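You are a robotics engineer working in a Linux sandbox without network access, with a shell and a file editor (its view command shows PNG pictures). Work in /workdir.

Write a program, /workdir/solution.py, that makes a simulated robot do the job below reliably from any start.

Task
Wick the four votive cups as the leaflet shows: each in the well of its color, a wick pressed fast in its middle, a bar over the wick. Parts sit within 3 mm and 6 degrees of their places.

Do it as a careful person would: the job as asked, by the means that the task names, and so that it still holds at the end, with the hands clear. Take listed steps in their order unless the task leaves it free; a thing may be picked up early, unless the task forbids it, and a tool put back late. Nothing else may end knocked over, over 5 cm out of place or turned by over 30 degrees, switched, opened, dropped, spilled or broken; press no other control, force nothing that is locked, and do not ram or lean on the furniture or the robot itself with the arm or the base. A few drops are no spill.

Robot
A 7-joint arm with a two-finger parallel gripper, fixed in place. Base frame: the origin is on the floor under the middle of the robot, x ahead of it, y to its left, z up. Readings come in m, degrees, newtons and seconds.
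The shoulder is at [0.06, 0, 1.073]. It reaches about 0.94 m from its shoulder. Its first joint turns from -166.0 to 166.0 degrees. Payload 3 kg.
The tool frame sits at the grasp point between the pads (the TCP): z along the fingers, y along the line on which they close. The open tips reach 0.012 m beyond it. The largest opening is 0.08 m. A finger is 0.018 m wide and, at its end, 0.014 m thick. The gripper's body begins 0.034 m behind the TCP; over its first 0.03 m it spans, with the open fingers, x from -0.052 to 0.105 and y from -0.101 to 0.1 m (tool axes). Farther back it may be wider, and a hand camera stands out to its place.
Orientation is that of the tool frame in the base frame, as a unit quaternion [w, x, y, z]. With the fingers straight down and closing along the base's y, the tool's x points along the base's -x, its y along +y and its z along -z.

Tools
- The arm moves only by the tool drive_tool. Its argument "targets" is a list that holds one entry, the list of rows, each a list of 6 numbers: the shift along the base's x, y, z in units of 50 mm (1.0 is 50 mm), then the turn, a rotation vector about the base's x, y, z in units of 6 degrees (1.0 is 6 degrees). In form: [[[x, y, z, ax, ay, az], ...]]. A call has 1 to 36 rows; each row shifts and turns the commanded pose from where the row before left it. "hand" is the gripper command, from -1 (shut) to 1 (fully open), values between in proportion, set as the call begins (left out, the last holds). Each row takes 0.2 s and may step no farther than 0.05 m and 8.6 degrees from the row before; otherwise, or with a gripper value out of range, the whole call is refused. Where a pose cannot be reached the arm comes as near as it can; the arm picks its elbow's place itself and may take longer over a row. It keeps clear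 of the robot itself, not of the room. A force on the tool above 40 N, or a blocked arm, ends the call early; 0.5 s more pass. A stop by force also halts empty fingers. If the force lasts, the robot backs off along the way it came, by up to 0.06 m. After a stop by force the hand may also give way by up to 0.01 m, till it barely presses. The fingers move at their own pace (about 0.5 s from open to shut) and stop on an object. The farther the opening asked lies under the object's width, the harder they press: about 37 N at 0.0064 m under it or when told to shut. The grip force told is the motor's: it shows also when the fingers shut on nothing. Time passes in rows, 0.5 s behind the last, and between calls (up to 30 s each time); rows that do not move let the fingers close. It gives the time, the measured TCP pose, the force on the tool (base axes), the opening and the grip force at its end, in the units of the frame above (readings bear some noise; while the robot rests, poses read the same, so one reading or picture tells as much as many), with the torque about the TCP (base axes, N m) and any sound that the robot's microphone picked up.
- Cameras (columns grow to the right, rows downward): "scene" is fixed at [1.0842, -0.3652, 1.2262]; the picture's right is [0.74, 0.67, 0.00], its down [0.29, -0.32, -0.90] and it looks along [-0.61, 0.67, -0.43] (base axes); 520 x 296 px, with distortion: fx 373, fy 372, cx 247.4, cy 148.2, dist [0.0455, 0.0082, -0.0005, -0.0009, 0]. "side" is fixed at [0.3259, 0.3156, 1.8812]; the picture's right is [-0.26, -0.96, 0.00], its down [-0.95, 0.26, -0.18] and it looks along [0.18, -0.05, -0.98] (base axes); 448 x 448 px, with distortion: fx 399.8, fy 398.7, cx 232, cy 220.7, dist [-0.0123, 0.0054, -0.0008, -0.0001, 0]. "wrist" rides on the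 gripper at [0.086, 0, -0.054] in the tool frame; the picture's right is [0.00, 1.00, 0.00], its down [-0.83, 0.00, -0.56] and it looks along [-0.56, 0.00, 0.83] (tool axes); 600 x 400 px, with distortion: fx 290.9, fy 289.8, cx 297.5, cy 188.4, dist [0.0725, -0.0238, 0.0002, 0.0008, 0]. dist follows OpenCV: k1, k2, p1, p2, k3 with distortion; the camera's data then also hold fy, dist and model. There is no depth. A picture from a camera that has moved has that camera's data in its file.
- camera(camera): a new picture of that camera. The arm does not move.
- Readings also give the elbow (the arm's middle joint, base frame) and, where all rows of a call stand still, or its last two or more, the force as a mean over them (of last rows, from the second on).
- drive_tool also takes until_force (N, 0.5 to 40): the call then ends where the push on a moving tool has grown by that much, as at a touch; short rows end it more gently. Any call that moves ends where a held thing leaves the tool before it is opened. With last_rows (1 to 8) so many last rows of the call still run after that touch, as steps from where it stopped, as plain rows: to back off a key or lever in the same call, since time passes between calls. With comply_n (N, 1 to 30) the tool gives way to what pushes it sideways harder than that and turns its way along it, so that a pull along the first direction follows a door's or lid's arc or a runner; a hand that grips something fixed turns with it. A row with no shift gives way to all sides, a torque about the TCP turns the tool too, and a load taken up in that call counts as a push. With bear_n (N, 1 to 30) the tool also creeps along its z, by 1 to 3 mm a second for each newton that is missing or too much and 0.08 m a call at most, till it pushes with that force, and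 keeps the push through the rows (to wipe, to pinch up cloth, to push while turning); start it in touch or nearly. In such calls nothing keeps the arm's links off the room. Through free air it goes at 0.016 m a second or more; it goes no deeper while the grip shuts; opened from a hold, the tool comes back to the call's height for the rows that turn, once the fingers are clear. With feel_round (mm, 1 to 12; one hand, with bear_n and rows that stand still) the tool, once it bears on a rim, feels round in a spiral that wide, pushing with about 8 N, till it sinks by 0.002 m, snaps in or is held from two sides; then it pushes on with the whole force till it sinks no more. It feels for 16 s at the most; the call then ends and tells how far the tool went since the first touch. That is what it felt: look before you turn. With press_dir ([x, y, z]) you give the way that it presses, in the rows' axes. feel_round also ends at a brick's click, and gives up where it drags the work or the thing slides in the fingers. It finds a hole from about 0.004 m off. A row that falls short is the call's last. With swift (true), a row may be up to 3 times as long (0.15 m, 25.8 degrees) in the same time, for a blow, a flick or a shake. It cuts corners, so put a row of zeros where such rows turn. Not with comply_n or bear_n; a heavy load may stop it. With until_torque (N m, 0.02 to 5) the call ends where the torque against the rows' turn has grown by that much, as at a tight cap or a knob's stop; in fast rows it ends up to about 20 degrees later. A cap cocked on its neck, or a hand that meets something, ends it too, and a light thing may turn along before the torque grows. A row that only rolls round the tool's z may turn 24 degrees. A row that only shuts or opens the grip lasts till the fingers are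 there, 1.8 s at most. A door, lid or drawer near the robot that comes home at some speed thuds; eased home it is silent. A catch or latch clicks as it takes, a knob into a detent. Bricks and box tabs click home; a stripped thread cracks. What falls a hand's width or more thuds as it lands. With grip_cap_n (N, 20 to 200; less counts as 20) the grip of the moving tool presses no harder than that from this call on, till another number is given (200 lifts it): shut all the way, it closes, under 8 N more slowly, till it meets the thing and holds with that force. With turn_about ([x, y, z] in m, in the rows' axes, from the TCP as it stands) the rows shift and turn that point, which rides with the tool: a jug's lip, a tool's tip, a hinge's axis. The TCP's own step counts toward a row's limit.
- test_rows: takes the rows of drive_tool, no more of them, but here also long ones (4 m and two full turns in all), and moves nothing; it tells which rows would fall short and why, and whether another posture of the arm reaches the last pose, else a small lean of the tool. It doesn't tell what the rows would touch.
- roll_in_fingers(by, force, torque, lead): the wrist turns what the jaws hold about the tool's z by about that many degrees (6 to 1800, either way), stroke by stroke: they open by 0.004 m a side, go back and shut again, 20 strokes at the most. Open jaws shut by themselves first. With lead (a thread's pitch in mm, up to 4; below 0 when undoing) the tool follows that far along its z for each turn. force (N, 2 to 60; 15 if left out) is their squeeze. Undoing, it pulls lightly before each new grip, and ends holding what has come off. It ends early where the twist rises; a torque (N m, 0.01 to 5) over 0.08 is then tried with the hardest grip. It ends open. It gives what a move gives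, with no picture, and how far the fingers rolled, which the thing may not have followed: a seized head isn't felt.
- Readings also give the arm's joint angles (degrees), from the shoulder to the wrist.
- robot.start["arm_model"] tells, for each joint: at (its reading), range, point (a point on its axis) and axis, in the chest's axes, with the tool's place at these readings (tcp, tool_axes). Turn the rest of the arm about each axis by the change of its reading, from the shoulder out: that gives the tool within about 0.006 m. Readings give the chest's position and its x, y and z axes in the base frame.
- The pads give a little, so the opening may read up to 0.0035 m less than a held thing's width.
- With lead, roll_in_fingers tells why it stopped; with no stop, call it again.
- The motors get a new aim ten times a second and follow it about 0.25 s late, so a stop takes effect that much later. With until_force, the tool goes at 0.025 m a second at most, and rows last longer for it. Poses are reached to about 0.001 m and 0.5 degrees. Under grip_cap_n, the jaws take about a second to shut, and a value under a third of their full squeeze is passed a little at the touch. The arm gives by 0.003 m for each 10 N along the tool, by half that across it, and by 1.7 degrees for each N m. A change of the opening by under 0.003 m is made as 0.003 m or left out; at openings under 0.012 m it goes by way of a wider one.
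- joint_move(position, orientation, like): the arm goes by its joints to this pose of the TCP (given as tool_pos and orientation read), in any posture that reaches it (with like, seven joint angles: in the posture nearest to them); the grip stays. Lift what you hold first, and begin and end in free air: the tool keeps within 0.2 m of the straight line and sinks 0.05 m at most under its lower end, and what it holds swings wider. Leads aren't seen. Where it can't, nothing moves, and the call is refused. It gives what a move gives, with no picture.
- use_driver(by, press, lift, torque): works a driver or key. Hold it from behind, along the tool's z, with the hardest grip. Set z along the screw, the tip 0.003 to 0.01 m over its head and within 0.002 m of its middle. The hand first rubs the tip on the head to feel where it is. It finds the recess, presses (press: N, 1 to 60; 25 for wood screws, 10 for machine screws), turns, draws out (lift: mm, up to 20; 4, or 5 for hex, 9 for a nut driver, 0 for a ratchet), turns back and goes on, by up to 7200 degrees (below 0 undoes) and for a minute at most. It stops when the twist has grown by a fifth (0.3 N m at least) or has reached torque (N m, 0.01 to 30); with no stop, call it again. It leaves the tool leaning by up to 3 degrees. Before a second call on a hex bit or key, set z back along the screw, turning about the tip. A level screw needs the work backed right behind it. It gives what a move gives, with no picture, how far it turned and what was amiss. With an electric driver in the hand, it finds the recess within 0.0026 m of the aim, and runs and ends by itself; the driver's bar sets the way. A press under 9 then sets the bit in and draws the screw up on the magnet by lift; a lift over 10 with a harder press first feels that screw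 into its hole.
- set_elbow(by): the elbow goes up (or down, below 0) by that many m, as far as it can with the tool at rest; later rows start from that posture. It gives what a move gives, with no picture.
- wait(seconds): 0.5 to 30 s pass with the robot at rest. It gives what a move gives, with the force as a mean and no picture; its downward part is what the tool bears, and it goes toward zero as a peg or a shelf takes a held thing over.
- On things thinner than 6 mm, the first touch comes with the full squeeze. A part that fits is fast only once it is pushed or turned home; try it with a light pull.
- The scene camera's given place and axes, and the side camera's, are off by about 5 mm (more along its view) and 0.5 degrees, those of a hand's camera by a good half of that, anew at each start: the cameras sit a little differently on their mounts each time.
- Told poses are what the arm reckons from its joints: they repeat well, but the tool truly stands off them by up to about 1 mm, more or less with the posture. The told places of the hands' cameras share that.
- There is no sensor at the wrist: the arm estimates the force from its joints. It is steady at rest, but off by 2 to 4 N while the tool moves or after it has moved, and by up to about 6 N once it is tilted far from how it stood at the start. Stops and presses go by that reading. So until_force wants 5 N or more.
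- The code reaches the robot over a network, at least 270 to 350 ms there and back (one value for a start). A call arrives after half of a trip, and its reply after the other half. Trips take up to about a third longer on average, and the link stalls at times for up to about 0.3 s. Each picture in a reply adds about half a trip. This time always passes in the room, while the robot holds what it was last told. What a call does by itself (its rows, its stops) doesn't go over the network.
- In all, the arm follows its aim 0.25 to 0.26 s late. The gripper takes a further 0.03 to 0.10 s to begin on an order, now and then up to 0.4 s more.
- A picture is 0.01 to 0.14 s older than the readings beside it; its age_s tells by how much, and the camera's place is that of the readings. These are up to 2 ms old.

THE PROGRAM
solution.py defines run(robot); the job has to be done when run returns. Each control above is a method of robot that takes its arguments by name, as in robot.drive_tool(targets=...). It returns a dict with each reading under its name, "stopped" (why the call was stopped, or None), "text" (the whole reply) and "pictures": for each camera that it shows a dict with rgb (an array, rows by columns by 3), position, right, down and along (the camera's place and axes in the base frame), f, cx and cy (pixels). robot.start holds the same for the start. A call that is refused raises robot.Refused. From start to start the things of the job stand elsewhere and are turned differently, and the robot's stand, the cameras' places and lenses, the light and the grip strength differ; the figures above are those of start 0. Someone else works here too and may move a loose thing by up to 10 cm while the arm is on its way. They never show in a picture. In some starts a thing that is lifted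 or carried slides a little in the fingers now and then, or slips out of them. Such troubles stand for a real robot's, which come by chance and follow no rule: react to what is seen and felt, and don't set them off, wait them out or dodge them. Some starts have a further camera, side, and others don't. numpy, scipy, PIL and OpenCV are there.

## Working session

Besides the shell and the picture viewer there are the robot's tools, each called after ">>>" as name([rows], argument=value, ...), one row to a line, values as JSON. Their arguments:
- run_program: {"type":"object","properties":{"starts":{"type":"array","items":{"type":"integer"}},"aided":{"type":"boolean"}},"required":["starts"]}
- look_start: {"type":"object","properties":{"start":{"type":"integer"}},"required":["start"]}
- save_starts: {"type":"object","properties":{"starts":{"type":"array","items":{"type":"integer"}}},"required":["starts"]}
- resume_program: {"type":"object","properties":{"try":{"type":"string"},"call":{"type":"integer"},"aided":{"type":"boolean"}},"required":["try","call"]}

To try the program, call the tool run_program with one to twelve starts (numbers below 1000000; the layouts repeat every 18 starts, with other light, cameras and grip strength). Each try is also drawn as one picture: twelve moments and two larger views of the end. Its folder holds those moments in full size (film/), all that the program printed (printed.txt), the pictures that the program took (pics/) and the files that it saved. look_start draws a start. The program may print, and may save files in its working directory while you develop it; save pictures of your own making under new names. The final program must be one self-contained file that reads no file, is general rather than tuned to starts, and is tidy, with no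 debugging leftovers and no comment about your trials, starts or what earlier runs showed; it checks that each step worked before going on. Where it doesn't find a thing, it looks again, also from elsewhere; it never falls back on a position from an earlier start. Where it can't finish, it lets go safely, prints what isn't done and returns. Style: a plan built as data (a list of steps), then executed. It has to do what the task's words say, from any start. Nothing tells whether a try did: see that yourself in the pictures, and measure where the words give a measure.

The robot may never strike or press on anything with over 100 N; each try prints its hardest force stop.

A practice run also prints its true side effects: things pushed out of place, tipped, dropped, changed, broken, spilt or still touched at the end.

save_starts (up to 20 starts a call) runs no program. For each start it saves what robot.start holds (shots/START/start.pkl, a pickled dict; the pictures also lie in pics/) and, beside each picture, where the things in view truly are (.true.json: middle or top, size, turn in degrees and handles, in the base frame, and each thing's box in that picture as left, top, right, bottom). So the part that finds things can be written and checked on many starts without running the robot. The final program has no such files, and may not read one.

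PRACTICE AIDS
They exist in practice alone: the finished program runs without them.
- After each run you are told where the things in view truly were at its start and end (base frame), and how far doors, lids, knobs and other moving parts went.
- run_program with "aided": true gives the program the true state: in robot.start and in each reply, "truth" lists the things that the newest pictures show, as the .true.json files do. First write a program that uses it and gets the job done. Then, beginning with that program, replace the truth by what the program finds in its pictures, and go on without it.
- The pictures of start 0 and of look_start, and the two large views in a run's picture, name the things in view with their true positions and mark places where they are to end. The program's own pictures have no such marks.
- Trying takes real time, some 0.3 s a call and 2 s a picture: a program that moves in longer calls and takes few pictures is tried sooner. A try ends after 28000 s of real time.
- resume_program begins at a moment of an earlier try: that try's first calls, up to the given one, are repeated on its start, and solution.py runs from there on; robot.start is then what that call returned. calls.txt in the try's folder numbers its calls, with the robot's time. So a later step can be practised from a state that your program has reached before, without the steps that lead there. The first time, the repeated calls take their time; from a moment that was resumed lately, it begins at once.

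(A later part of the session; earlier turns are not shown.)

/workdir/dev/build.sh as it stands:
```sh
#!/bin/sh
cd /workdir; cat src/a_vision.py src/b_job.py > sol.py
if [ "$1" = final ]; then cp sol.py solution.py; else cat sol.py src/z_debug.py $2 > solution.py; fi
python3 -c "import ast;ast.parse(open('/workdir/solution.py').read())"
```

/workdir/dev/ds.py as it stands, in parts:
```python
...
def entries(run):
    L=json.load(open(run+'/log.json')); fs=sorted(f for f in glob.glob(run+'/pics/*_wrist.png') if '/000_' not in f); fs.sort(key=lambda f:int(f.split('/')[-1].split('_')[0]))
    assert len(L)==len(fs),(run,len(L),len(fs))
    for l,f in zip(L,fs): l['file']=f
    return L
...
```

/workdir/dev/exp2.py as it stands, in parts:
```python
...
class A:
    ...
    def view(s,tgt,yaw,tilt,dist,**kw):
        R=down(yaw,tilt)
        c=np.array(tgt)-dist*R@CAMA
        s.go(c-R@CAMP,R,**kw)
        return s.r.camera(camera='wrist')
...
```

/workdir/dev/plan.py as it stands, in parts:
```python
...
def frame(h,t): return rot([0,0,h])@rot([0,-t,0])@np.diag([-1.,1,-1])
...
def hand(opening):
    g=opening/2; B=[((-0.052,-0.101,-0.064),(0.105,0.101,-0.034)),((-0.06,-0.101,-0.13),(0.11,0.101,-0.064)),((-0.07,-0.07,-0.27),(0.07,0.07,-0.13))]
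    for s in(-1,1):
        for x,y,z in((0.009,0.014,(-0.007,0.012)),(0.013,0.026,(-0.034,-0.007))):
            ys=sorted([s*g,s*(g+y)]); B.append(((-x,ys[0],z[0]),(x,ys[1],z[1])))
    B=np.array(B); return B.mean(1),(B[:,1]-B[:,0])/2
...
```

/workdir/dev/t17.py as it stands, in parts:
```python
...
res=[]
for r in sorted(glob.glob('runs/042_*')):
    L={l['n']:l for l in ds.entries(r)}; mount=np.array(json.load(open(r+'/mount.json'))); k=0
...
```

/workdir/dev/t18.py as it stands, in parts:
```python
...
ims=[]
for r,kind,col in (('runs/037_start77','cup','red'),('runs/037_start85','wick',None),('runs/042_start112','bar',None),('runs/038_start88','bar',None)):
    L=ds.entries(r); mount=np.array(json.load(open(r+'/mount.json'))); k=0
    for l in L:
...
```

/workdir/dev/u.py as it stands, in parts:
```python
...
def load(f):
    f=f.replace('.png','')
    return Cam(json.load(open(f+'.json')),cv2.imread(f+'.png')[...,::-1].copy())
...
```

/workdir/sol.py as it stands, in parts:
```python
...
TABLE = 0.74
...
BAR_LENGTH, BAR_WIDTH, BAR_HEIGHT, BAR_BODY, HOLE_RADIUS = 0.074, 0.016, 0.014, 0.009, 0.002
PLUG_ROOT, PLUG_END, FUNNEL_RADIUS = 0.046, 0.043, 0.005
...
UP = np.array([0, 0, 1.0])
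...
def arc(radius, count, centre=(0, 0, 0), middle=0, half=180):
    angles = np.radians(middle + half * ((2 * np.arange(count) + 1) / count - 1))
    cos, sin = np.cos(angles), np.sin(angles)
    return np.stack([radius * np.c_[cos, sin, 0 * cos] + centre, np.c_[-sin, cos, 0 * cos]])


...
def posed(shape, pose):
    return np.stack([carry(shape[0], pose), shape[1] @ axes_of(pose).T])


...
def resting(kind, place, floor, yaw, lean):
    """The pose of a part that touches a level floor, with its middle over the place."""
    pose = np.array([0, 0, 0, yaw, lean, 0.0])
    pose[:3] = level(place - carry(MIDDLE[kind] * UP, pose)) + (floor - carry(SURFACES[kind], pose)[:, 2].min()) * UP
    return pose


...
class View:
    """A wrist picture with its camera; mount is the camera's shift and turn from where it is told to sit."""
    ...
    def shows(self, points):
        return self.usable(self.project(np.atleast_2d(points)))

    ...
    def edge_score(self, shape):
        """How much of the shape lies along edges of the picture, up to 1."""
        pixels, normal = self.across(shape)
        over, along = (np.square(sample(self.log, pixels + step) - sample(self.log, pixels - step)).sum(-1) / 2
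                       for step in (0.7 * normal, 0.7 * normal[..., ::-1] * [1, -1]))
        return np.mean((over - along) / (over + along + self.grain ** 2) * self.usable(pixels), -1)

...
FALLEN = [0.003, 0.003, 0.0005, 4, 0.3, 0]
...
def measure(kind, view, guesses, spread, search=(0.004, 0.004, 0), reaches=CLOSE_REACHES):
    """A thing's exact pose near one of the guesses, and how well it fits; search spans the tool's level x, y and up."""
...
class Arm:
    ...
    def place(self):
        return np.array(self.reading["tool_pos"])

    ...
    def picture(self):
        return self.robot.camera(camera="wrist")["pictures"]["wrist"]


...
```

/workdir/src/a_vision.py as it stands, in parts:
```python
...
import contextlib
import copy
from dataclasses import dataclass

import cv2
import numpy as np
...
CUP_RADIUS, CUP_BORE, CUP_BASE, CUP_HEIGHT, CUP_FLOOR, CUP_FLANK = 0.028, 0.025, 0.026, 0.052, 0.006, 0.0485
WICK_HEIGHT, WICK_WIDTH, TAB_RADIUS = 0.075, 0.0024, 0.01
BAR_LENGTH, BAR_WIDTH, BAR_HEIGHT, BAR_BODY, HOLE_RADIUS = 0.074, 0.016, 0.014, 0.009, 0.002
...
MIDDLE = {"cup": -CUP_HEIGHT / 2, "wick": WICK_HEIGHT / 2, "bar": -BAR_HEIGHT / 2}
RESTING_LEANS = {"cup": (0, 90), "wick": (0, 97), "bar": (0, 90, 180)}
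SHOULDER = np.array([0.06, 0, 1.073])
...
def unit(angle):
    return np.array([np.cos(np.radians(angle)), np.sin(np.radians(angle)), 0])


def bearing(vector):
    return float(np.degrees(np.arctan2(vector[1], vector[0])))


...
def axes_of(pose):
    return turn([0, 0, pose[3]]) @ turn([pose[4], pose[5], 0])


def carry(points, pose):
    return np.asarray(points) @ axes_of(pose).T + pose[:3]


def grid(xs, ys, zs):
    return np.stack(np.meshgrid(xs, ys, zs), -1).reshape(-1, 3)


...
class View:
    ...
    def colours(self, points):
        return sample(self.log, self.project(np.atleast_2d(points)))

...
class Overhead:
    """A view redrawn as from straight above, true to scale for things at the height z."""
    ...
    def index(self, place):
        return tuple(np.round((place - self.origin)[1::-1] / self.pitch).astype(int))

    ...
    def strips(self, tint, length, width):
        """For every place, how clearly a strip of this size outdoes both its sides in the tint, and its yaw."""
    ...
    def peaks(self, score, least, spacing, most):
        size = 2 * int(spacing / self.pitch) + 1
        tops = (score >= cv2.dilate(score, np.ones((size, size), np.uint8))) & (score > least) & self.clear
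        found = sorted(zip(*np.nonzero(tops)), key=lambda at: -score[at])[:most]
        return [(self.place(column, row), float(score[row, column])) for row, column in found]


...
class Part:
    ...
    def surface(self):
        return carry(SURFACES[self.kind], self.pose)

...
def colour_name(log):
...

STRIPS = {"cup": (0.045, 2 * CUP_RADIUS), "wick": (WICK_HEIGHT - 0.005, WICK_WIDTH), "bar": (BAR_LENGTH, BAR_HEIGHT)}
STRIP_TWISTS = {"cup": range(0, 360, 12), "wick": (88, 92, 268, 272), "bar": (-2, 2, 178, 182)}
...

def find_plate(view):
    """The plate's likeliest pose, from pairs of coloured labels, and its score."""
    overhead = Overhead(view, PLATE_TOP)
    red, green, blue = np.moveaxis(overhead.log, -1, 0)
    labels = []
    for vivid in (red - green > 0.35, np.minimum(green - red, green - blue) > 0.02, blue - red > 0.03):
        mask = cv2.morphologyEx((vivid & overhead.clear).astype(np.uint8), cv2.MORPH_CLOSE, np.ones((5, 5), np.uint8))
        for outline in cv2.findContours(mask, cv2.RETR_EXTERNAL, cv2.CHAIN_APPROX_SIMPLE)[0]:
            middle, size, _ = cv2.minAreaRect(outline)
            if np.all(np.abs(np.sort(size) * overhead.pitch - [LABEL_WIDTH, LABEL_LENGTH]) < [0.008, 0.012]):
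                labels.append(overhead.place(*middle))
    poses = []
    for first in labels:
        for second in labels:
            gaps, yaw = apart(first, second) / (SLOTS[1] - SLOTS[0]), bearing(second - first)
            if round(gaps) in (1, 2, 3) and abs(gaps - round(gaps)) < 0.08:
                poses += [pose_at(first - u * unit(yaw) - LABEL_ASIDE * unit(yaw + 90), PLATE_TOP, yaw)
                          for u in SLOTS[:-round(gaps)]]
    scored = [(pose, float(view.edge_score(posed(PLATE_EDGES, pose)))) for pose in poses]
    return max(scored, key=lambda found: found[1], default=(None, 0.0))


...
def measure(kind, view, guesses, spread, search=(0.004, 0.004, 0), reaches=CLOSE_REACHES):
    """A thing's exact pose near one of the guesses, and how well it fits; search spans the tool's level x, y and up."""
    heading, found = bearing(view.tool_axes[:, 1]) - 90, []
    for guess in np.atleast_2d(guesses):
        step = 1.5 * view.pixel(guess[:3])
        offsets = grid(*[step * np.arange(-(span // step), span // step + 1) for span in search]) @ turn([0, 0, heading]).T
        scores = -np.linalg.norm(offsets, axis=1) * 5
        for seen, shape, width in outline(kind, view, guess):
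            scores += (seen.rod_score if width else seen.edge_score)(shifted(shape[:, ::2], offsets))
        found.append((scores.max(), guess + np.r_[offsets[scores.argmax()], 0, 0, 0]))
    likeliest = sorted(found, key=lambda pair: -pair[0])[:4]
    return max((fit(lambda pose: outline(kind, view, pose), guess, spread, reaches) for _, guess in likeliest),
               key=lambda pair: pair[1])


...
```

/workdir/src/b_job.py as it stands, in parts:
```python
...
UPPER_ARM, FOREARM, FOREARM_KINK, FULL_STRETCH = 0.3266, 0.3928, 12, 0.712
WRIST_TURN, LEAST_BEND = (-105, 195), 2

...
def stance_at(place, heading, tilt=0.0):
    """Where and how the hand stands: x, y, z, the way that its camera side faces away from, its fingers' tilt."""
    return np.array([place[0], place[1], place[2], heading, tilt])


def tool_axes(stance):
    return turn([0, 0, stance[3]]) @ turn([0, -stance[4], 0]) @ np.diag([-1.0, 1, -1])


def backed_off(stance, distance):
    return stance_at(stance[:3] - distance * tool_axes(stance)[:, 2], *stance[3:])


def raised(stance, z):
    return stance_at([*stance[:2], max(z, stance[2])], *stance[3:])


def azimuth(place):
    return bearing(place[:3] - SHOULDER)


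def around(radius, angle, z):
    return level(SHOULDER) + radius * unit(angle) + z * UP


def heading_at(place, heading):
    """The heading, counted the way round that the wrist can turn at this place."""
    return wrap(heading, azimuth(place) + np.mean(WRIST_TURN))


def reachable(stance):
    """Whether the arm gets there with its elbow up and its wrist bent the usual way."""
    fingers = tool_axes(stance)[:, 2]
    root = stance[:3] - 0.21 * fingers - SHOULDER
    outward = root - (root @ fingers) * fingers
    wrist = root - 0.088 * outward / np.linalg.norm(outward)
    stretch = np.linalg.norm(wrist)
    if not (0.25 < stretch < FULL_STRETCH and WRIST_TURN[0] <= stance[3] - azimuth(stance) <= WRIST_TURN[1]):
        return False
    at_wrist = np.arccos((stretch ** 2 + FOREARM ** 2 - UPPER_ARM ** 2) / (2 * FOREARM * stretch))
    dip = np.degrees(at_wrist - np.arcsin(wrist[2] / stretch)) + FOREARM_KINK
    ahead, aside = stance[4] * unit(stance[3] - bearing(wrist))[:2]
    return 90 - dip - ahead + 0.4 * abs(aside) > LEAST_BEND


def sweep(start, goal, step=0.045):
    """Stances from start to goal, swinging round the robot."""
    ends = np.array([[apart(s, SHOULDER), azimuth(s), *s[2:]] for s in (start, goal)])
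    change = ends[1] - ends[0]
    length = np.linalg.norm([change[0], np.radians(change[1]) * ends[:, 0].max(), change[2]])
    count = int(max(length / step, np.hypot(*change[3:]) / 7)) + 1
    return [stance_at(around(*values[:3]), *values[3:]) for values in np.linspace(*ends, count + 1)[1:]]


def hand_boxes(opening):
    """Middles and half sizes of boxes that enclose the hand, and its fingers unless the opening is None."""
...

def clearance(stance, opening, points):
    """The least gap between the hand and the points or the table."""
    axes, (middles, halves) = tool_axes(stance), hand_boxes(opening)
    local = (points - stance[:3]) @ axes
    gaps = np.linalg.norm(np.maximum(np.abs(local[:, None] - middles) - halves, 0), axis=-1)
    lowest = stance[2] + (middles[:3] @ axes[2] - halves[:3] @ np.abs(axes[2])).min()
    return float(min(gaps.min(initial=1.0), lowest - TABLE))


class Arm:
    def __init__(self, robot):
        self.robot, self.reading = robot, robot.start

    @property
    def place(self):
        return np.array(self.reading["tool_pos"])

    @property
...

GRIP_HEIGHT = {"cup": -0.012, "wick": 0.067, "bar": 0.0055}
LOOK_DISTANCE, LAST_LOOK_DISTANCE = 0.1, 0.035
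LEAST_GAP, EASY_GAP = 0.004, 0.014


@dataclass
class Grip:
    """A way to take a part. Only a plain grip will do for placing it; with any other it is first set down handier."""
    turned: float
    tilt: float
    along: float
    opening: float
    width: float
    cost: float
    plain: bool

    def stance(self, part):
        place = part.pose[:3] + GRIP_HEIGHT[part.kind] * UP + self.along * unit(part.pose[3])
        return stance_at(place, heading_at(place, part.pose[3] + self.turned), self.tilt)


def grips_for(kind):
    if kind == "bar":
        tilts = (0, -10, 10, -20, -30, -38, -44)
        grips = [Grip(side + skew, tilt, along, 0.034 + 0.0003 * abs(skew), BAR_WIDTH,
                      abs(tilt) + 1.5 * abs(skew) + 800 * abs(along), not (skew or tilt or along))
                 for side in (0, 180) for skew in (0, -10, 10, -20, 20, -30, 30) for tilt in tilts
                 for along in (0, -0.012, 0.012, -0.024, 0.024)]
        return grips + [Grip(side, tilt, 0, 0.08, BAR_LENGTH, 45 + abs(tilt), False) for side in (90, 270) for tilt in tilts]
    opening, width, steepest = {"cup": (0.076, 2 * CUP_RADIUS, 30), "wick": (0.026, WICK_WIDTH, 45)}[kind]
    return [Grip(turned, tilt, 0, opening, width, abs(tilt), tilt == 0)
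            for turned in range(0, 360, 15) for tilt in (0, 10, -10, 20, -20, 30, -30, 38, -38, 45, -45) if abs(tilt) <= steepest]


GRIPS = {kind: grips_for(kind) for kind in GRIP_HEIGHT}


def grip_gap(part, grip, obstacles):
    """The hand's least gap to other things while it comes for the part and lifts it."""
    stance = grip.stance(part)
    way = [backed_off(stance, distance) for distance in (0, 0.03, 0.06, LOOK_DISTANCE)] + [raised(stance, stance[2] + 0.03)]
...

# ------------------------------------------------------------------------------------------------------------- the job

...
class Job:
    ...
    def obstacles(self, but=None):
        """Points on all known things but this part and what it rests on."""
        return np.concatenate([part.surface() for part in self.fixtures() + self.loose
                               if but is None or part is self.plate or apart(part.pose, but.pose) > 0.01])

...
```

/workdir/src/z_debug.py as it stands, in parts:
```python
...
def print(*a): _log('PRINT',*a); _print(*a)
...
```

View /tmp/a.png

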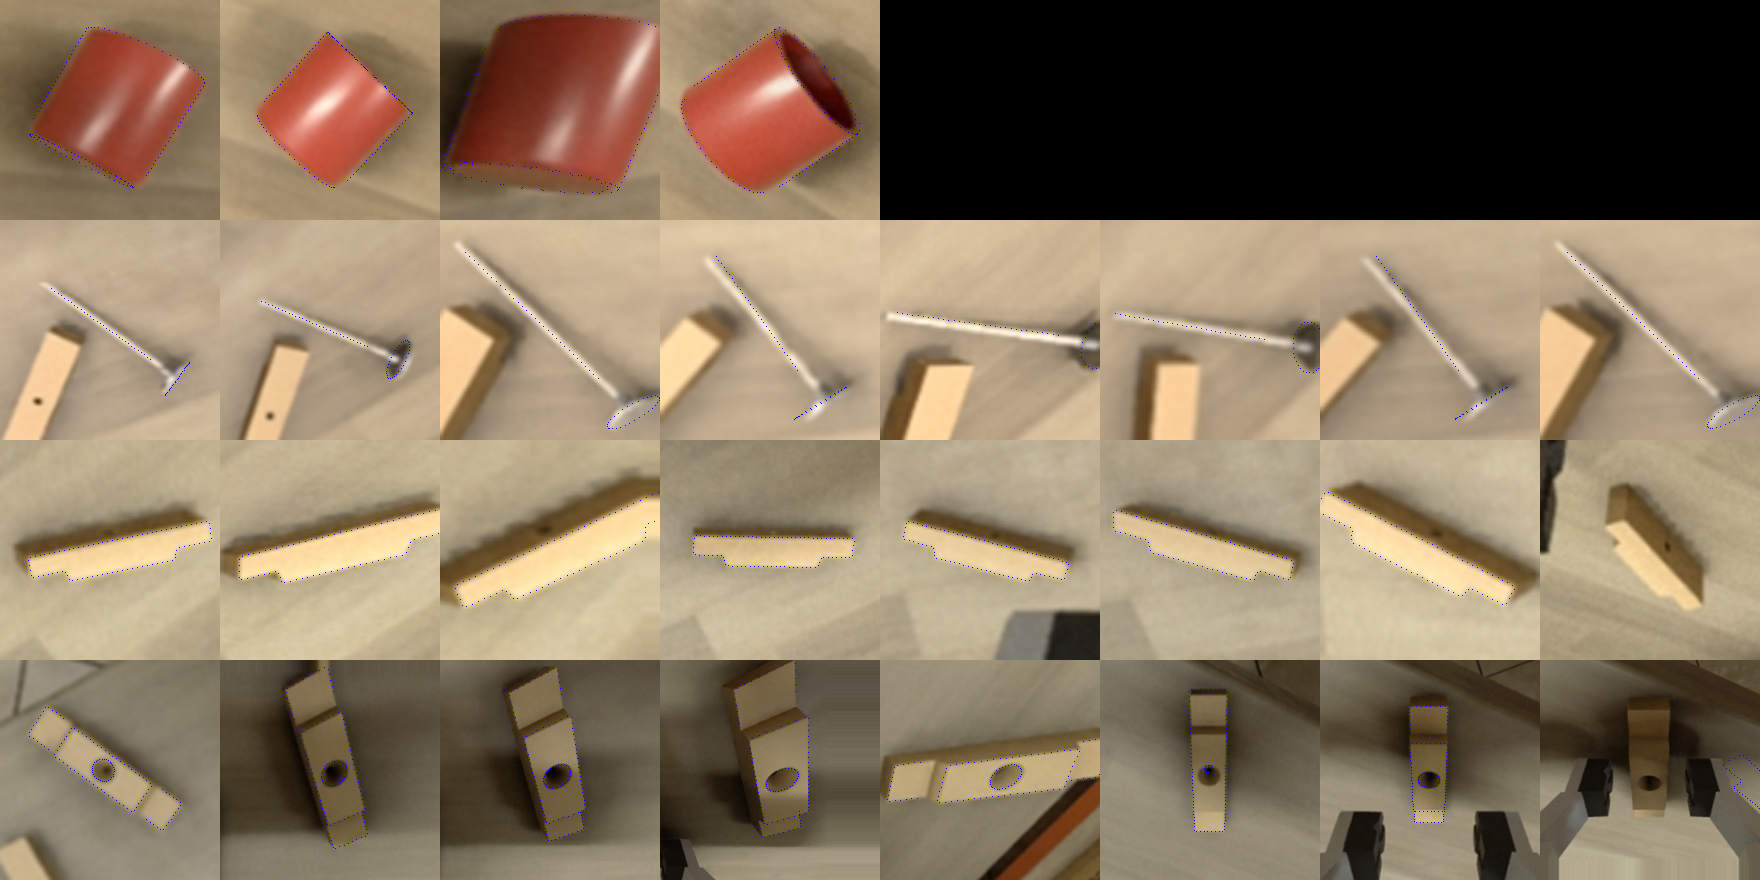

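```bash
cd /workdir && cat > dev/t19.py <<'E'
import json,sys,time,glob,numpy as np,cv2
sys.path[:0]=['.','dev']; import ds
from sol import *
np.set_printoptions(precision=2,suppress=True)
R=[]
for r in ['runs/038_start88']+sorted(glob.glob('runs/042_*')):
    L=ds.entries(r); mount=np.array(json.load(open(r+'/mount.json'))); k=0
    for l in L:
        for t in l['truth'] or []:
            c=np.array(t['centre'])
            if 'bar' in t['name'] and c[2]<0.75 and 0.085<np.linalg.norm(c-l['tool_pos'])<0.13 and l['opening']<0.06 and (k<8 or t['tilt']>45):
                v=View(ds.picture(l['file']),mount,l['opening'])
                if not v.shows(c)[0]: continue
                k+=1
                M=[measure('bar',v,[resting('bar',c,TABLE,t['yaw']+s,lean) for s in (0,180)[:1+(lean==90)]],FALLEN,(0.005,0.005,0)) for lean in(0,90,180)]
                f=float(v.edge_score(posed(arc(FUNNEL_RADIUS,32,-BAR_HEIGHT*UP),M[2][0])))
                R.append([t['tilt'],*[m[1] for m in M],f])
R=np.array(R); print(R[R[:,0]>45]); U=R[R[:,0]<45]; print(len(U),np.percentile(U,[0,5,50,95,100],axis=0),np.sort(U[:,3]-U[:,1])[-8:],np.sort(U[:,2]-U[:,1])[-8:],sep='\n')
E
python3 dev/t19.py
```

```text
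[[180.     0.61   0.41   0.73   0.91]
 [180.     0.91   0.51   0.89   0.97]]
90
[[ 0.    0.85  0.43  0.33 -0.05]
 [ 0.    0.89  0.48  0.37 -0.02]
 [ 0.    0.99  0.53  0.49  0.05]
 [ 0.    1.    0.67  0.65  0.19]
 [ 0.    1.    0.76  0.69  0.39]]
[-0.35 -0.35 -0.35 -0.34 -0.33 -0.32 -0.3  -0.3 ]
[-0.32 -0.29 -0.29 -0.28 -0.26 -0.24 -0.23 -0.11]
```

```bash
cd /workdir && python3 - <<'E'
s=open('src/a_vision.py').read()
def rep(a,b,n=1):
    global s
    assert s.count(a)==n,(a,s.count(a)); s=s.replace(a,b)
# move the dropped-part finder behind measure
i,j=s.index('STRIPS = {'),s.index('def find_plate(view)')
s=s[:i]+s[j:]
rep('''    likeliest = sorted(found, key=lambda pair: -pair[0])[:4]
''','''    likeliest = sorted(found, key=lambda pair: -pair[0])[:3]
''')
s+='''

def has_risen(rim, before, after):
    """Whether the cup with this rim is higher in the later view, by what its pixels match best."""
    radii = np.linspace(CUP_BORE - 0.001, CUP_RADIUS + 0.001, 6)
    points = np.concatenate([arc(radius, 90, rim[:3])[0] for radius in radii])
    points = points[before.shows(points) & after.shows(points)]
    shifts = grid(*[np.linspace(-0.002, 0.002, 9)] * 2, np.linspace(-0.001, 0.005, 13))
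    misfit = np.abs(after.colours(points + shifts[:, None]) - before.colours(points)).mean((1, 2))
    return bool(misfit[shifts[:, 2] < 0.0007].min() > 1.15 * misfit[shifts[:, 2] > 0.0013].min())


# ----------------------------------------------------------------------------------------------- things that have fallen

STRIPS = {"cup": (0.045, 2 * CUP_RADIUS), "wick": (WICK_HEIGHT - 0.005, WICK_WIDTH), "bar": (BAR_LENGTH, BAR_HEIGHT)}
STRIP_TWISTS = {"cup": np.arange(0, 360, 12), "wick": np.array([88, 92, 268, 272]), "bar": np.array([-2, 2, 178, 182])}
TINTS = {"wick": (0, 0, 1), "bar": (2, 0, -1), "white": (-1, 0, 1.3), "green": (-1, 1, 0), "blue": (-1, 0, 1),
         "red": (1, -1, 0)}
FALLEN = [0.003, 0.003, 0.0005, 4, 0.3, 0]


def recognise(kind, view, place, floor, yaws):
    """The likeliest way in which a part rests near the place, and how well that fits."""
    found = []
    for lean in RESTING_LEANS[kind]:
        guesses = [resting(kind, place, floor, yaw, lean) for yaw in (yaws if lean or kind == "bar" else yaws[:1])]
        pose, quality = measure(kind, view, guesses, FALLEN, (0.009, 0.009, 0))
        found.append((pose, quality + (0.12 if lean == 180 else 0)))  # an underside has faint edges
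    return max(found, key=lambda pair: pair[1])


def find_dropped(view, kind, colour, floor):
    """Parts that have come to rest on this floor, any way up; they show as strips of their own tint."""
    overhead = Overhead(view, floor + {"cup": CUP_RADIUS, "wick": 0.005, "bar": 0.012}[kind])
    scores, yaws = overhead.strips(TINTS[colour or kind], *STRIPS[kind])
    parts = []
    for place, clearness in overhead.peaks(scores, 0.25, 0.02, 8):
        shade = np.median(view.colours(arc(STRIPS[kind][1] / 4, 24, place)[0]), 0)
        if colour_name(shade) in ([colour] if colour else ["white", None]):
            pose, quality = recognise(kind, view, place, floor, yaws[overhead.index(place)] + STRIP_TWISTS[kind])
            parts.append(Part(kind, pose, quality, colour))
    return [part for part in parts if part.score > 0.6 and view.shows(part.surface()).mean() > 0.7]
'''
open('src/a_vision.py','w').write(s)

s=open('src/b_job.py').read()
old=s[s.index('def reachable('):s.index('def sweep(')]
rep(old,'''def wrist_of(stance):
    """The middle of the arm's wrist, and that of the forearm's cheek beside it."""
    fingers = tool_axes(stance)[:, 2]
    root = stance[:3] - 0.21 * fingers
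    aside = np.cross(root - SHOULDER, fingers)
    aside /= np.linalg.norm(aside)
    return root - 0.088 * np.cross(fingers, aside) + np.outer([0, 0.07], aside)


def reachable(stance):
    """Whether the arm gets there with its elbow up and its wrist bent the usual way."""
    wrist = wrist_of(stance)[0] - SHOULDER
    stretch = np.linalg.norm(wrist)
    if not (0.25 < stretch < FULL_STRETCH and WRIST_TURN[0] <= stance[3] - azimuth(stance) <= WRIST_TURN[1]):
        return False
    at_wrist = np.arccos((stretch ** 2 + FOREARM ** 2 - UPPER_ARM ** 2) / (2 * FOREARM * stretch))
    dip = np.degrees(at_wrist - np.arcsin(wrist[2] / stretch)) + FOREARM_KINK
    ahead, aside = stance[4] * unit(stance[3] - bearing(wrist))[:2]
    return 90 - dip - ahead + 0.4 * abs(aside) > LEAST_BEND


''')
rep('WRIST_TURN, LEAST_BEND = (-105, 195), 2','WRIST_TURN, LEAST_BEND, WRIST_RADIUS = (-105, 195), 2, 0.065')
old=s[s.index('def clearance('):s.index('class Arm:')]
rep(old,'''def headroom(stance):
    """The gap between the hand's body and the table."""
    upward, (middles, halves) = tool_axes(stance)[2], hand_boxes(None)
    return stance[2] + (middles @ upward - halves @ np.abs(upward)).min() - TABLE


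def clearance(stance, opening, points):
    """The least gap that the hand and the wrist leave to the points and to the table."""
    wrist, (middles, halves) = wrist_of(stance), hand_boxes(opening)
    local = (points - stance[:3]) @ tool_axes(stance)
    to_hand = np.linalg.norm(np.maximum(np.abs(local[:, None] - middles) - halves, 0), axis=-1)
    to_wrist = np.r_[np.linalg.norm(points[:, None] - wrist, axis=-1).ravel(), wrist[:, 2] - TABLE]
    return float(min(to_hand.min(initial=1.0), to_wrist.min() - WRIST_RADIUS, headroom(stance)))


''')
old=s[s.index('GRIP_HEIGHT = {'):s.index('# ------------------------------------------------------------------------------------------------------------- the job')]
rep(old,'''GRIP_HEIGHT = {"cup": -0.012, "wick": 0.067, "bar": 0.0055}
LOOK_DISTANCE, LAST_LOOK_DISTANCE = 0.1, 0.035
LEAST_GAP, EASY_GAP = 0.004, 0.014
# For each fallen rest: where the fingers may hold the part, and how far short of the next rest it may be let go.
RIGHTING = {("cup", 90): ([(0, 0.003, -0.016)], 24),
            ("wick", 97): ([(0, 0, 0.045), (0, 0, 0.058)], 16),
            ("bar", 90): ([(0, 0.008, -0.001), (0, 0.013, -0.001)], 24),
            ("bar", 180): ([(0, 0.004, -0.016)], 24)}
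JAWS = {"cup": (0.076, 2 * CUP_RADIUS), "wick": (0.026, WICK_WIDTH), "bar": (0.08, BAR_LENGTH)}


@dataclass
class Grip:
    """A way to take a part, at the point hold of its own frame.

    An apt grip gets the job on: an upright part can be placed with it, a fallen one be righted by tipping the hand.
    With any other grip the part is first set down where it lies handier.
    """
    turned: float
    tilt: float
    hold: tuple
    opening: float
    width: float
    cost: float
    apt: bool = False
    tipping: float = 0

    def stance(self, part):
        place = carry(self.hold, part.pose)
        fingertips = np.abs(unit(self.tilt)) @ [0.012, 0.009, 0]
        place[2] = max(place[2], part.floor + fingertips + 0.0012)
        return stance_at(place, heading_at(place, part.pose[3] + self.turned), self.tilt)

    def release(self, part, spot, yaw):
        """The stance in which the part touches the table at the spot, and the part as it then comes to rest."""
        tipped = Part(part.kind, resting(part.kind, spot, TABLE, yaw, part.lean - abs(self.tipping)))
        place = carry((self.stance(part)[:3] - part.pose[:3]) @ axes_of(part.pose), tipped.pose)
        return (stance_at(place, heading_at(place, yaw + self.turned), self.tilt + self.tipping),
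                Part(part.kind, resting(part.kind, spot, TABLE, yaw, tipped.lean), 0.9, part.colour))


def upright_grips(kind):
    height = GRIP_HEIGHT[kind]
    if kind == "bar":
        tilts = (0, -10, 10, -20, -30, -38, -44)
        grips = [Grip(side + skew, tilt, (along, 0, height), 0.034 + 0.0003 * abs(skew), BAR_WIDTH,
                      abs(tilt) + 1.5 * abs(skew) + 800 * abs(along), not (skew or tilt or along))
                 for side in (0, 180) for skew in (0, -10, 10, -20, 20, -30, 30) for tilt in tilts
                 for along in (0, -0.012, 0.012, -0.024, 0.024)]
        return grips + [Grip(side, tilt, (0, 0, height), *JAWS[kind], 45 + abs(tilt))
                        for side in (90, 270) for tilt in tilts]
    tilts = (0, 10, -10, 20, -20, 30, -30) + (38, -38, 45, -45) * (kind == "wick")
    return [Grip(turned, tilt, (0, 0, height), *JAWS[kind], abs(tilt), tilt == 0)
            for turned in range(0, 360, 15) for tilt in tilts]


def fallen_grips(kind, lean):
    """Grips that close along the axis about which the part is righted, and some that only move it."""
    holds, most_short = RIGHTING[kind, lean]
    part, grips = Part(kind, resting(kind, UP, TABLE, 0, lean)), []
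    for (turned, way), tilt, hold in itertools.product(((90, -1), (270, 1)), range(-48, 31, 6), holds):
        grips.append(Grip(turned, tilt, hold, *JAWS[kind], 150 + abs(tilt)))
        for short in range(0, most_short + 1, 4):
            grip = Grip(turned, tilt, hold, *JAWS[kind], 0, True, way * (min(lean, 97 if kind == "wick" else 90) - short))
            drop = max(LEAST_GAP + 0.001 - headroom(grip.release(part, UP, 0)[0]), 0)
            grip.cost = 2 * short + 4000 * drop + 0.2 * abs(tilt + grip.tipping)
            grips += [grip] * (drop < 0.012)
    if kind == "bar":
        grips += [Grip(side + skew, tilt, (along, 0, MIDDLE[kind]), 0.036, BAR_WIDTH, 160 + abs(tilt) + abs(skew))
                  for side in (0, 180) for skew in (0, -20, 20) for tilt in (0, 15, -15, -30, -42)
                  for along in (0, -0.012, 0.012)]
    return grips


@functools.cache
def grips_for(kind, lean):
    return fallen_grips(kind, lean) if lean else upright_grips(kind)


def way_gap(stance, opening, part, obstacles):
    """The hand's least gap to other things while it comes to this stance at the part, or leaves it."""
    way = [backed_off(stance, distance) for distance in (0, 0.03, 0.06, LOOK_DISTANCE)] + [raised(stance, stance[2] + 0.03)]
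    if not all(map(reachable, way)) or clearance(stance, None, part.surface()) < LEAST_GAP:
        return 0.0
    near = obstacles[np.linalg.norm(obstacles - stance[:3], axis=1) < 0.42]
    return min(clearance(step, opening, near) for step in way)


def best_grip(part, obstacles, apt_only=False):
    """The handiest grip that keeps clear of the obstacles, and its cost."""
    def effort(grip):
        heading = heading_at(part.pose, part.pose[3] + grip.turned)
        return grip.cost + 30 * (not grip.apt) + abs(heading - azimuth(part.pose)) / 30

    best = (None, np.inf)
    for grip in sorted((grip for grip in grips_for(part.kind, part.lean) if grip.apt or not apt_only), key=effort):
        if effort(grip) >= best[1]:
            break
        gap = way_gap(grip.stance(part), grip.opening, part, obstacles)
        cost = effort(grip) + 6000 * max(EASY_GAP - gap, 0) + 200 * max(0.03 - gap, 0)
        if gap >= LEAST_GAP and cost < best[1]:
            best = grip, cost
    return best


''')
open('src/b_job.py','w').write(s)
s=open('src/a_vision.py').read()
rep('import copy\n','import copy\nimport functools\nimport itertools\n')
open('src/a_vision.py','w').write(s)
E
sh dev/build.sh; python3 - <<'E'
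import sys,time; sys.path[:0]=['.']; from sol import *
np.set_printoptions(precision=3,suppress=True)
for key in RIGHTING:
    t=time.time(); G=grips_for(*key); print(key,len(G),time.time()-t)
    for r in (0.42,0.6,0.75,0.83):
        out=[]
        for yaw in range(0,360,45):
            p=Part(key[0],resting(key[0],around(r,0,0),TABLE,yaw,key[1]))
            g,c=best_grip(p,np.zeros((0,3)))
            out.append('-' if not g else f"{g.tilt}>{g.tilt+g.tipping}/{max(LEAST_GAP+0.001-headroom(g.release(p,UP,0)[0]),0)*1000:.0f}mm/{c:.0f}")
        print('  ',r,*out)
    print(time.time()-t)
E
```

```text
Traceback (most recent call last):
  File "<stdin>", line 4, in <module>
  File "/workdir/sol.py", line 876, in grips_for
    return fallen_grips(kind, lean) if lean else upright_grips(kind)
           ~~~~~~~~~~~~^^^^^^^^^^^^
  File "/workdir/sol.py", line 866, in fallen_grips
    grips += [grip] * (drop < 0.012)
             ~~~~~~~^~~~~~~~~~~~~~~~
TypeError: can't multiply sequence by non-int of type 'numpy.bool'
```

```bash
cd /workdir && python3 - <<'E'
s=open('src/b_job.py').read()
s=s.replace('''            grips += [grip] * (drop < 0.012)
''','''            if drop < 0.012:
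                grips.append(grip)
''')
open('src/b_job.py','w').write(s)
E
sh dev/build.sh; cat > dev/t20.py <<'E'
import sys,time; sys.path[:0]=['.']; from sol import *
np.set_printoptions(precision=3,suppress=True)
for key in RIGHTING:
    t=time.time(); G=grips_for(*key); print(key,len(G),time.time()-t)
    for r in (0.42,0.6,0.75,0.83):
        out=[]
        for yaw in range(0,360,45):
            p=Part(key[0],resting(key[0],around(r,0,0),TABLE,yaw,key[1]))
            g,c=best_grip(p,np.zeros((0,3)))
            out.append('-' if not g else f"{g.tilt}>{g.tilt+g.tipping}/{max(LEAST_GAP+0.001-headroom(g.release(p,UP,0)[0]),0)*1000:.0f}mm/{c:.0f}")
        print('  ',r,*out)
    print(time.time()-t)
E
python3 dev/t20.py
```

```text
('cup', 90) 88 0.036875009536743164
   0.42 24>-62/0mm/26 24>-62/0mm/27 -48>34/0mm/26 -48>34/0mm/27 24>-62/0mm/26 6>-68/0mm/47 0>-70/0mm/54 6>-68/0mm/47
   0.6 24>-62/0mm/26 24>-62/0mm/27 24>-62/0mm/29 -42>36/0mm/34 24>-62/0mm/26 24>-62/0mm/24 12>-66/0mm/37 24>-62/0mm/24
   0.75 24>-62/0mm/26 6>-68/0mm/50 6>-68/0mm/52 0>0/0mm/181 24>-62/0mm/26 24>-62/0mm/24 24>-62/0mm/23 24>-62/0mm/24
   0.83 - - - - - 24>-62/0mm/24 24>-62/0mm/23 24>-62/0mm/24
0.3228003978729248
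('wick', 97) 125 0.053759098052978516
   0.42 18>-79/0mm/22 18>-79/0mm/23 18>-79/0mm/25 -36>45/0mm/51 18>-79/0mm/22 6>-75/0mm/48 0>-81/0mm/48 6>-75/0mm/48
   0.6 18>-79/0mm/22 18>-79/0mm/23 18>-79/0mm/25 -36>45/0mm/51 18>-79/0mm/22 18>-79/0mm/20 12>-81/0mm/25 18>-79/0mm/20
   0.75 18>-79/0mm/22 6>-83/1mm/40 6>-75/0mm/53 0>0/0mm/182 18>-79/0mm/22 18>-79/0mm/20 18>-79/0mm/19 18>-79/0mm/20
   0.83 - -24>-24/0mm/209 18>18/0mm/201 24>24/1mm/270 - 18>-79/0mm/20 18>-79/0mm/19 18>-79/0mm/20
0.45514917373657227
('bar', 90) 185 0.07457160949707031
   0.42 18>-48/0mm/64 18>-48/0mm/66 18>-48/0mm/67 -42>24/0mm/73 18>-48/0mm/64 0>0/0mm/182 0>0/0mm/180 0>0/0mm/182
   0.6 18>-48/0mm/64 18>-48/0mm/66 18>-48/0mm/67 -42>24/0mm/73 18>-48/0mm/64 18>-48/0mm/63 12>-54/7mm/85 18>-48/0mm/63
   0.75 18>-48/0mm/64 0>0/0mm/181 0>0/0mm/180 0>0/0mm/181 18>-48/0mm/64 18>-48/0mm/63 18>-48/0mm/61 18>-48/0mm/63
   0.83 15>15/0mm/207 15>15/0mm/208 18>18/0mm/200 15>15/0mm/208 15>15/0mm/207 18>-48/0mm/63 18>-48/0mm/61 18>-48/0mm/63
0.7236065864562988
('bar', 180) 135 0.037038326263427734
   0.42 18>-48/3mm/77 18>-48/3mm/79 18>-48/3mm/80 -42>24/0mm/103 18>-48/3mm/77 0>0/0mm/182 0>0/0mm/180 0>0/0mm/182
   0.6 18>-48/3mm/77 18>-48/3mm/79 18>-48/3mm/80 -42>24/0mm/103 18>-48/3mm/77 18>-48/3mm/76 12>-54/10mm/98 18>-48/3mm/76
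   0.75 18>-48/3mm/77 0>0/0mm/182 0>0/0mm/180 0>0/0mm/182 18>-48/3mm/77 18>-48/3mm/76 18>-48/3mm/74 18>-48/3mm/76
   0.83 15>15/0mm/207 15>15/0mm/208 18>18/0mm/201 15>15/0mm/208 15>15/0mm/207 18>-48/3mm/76 18>-48/3mm/74 18>-48/3mm/76
0.44065284729003906
```

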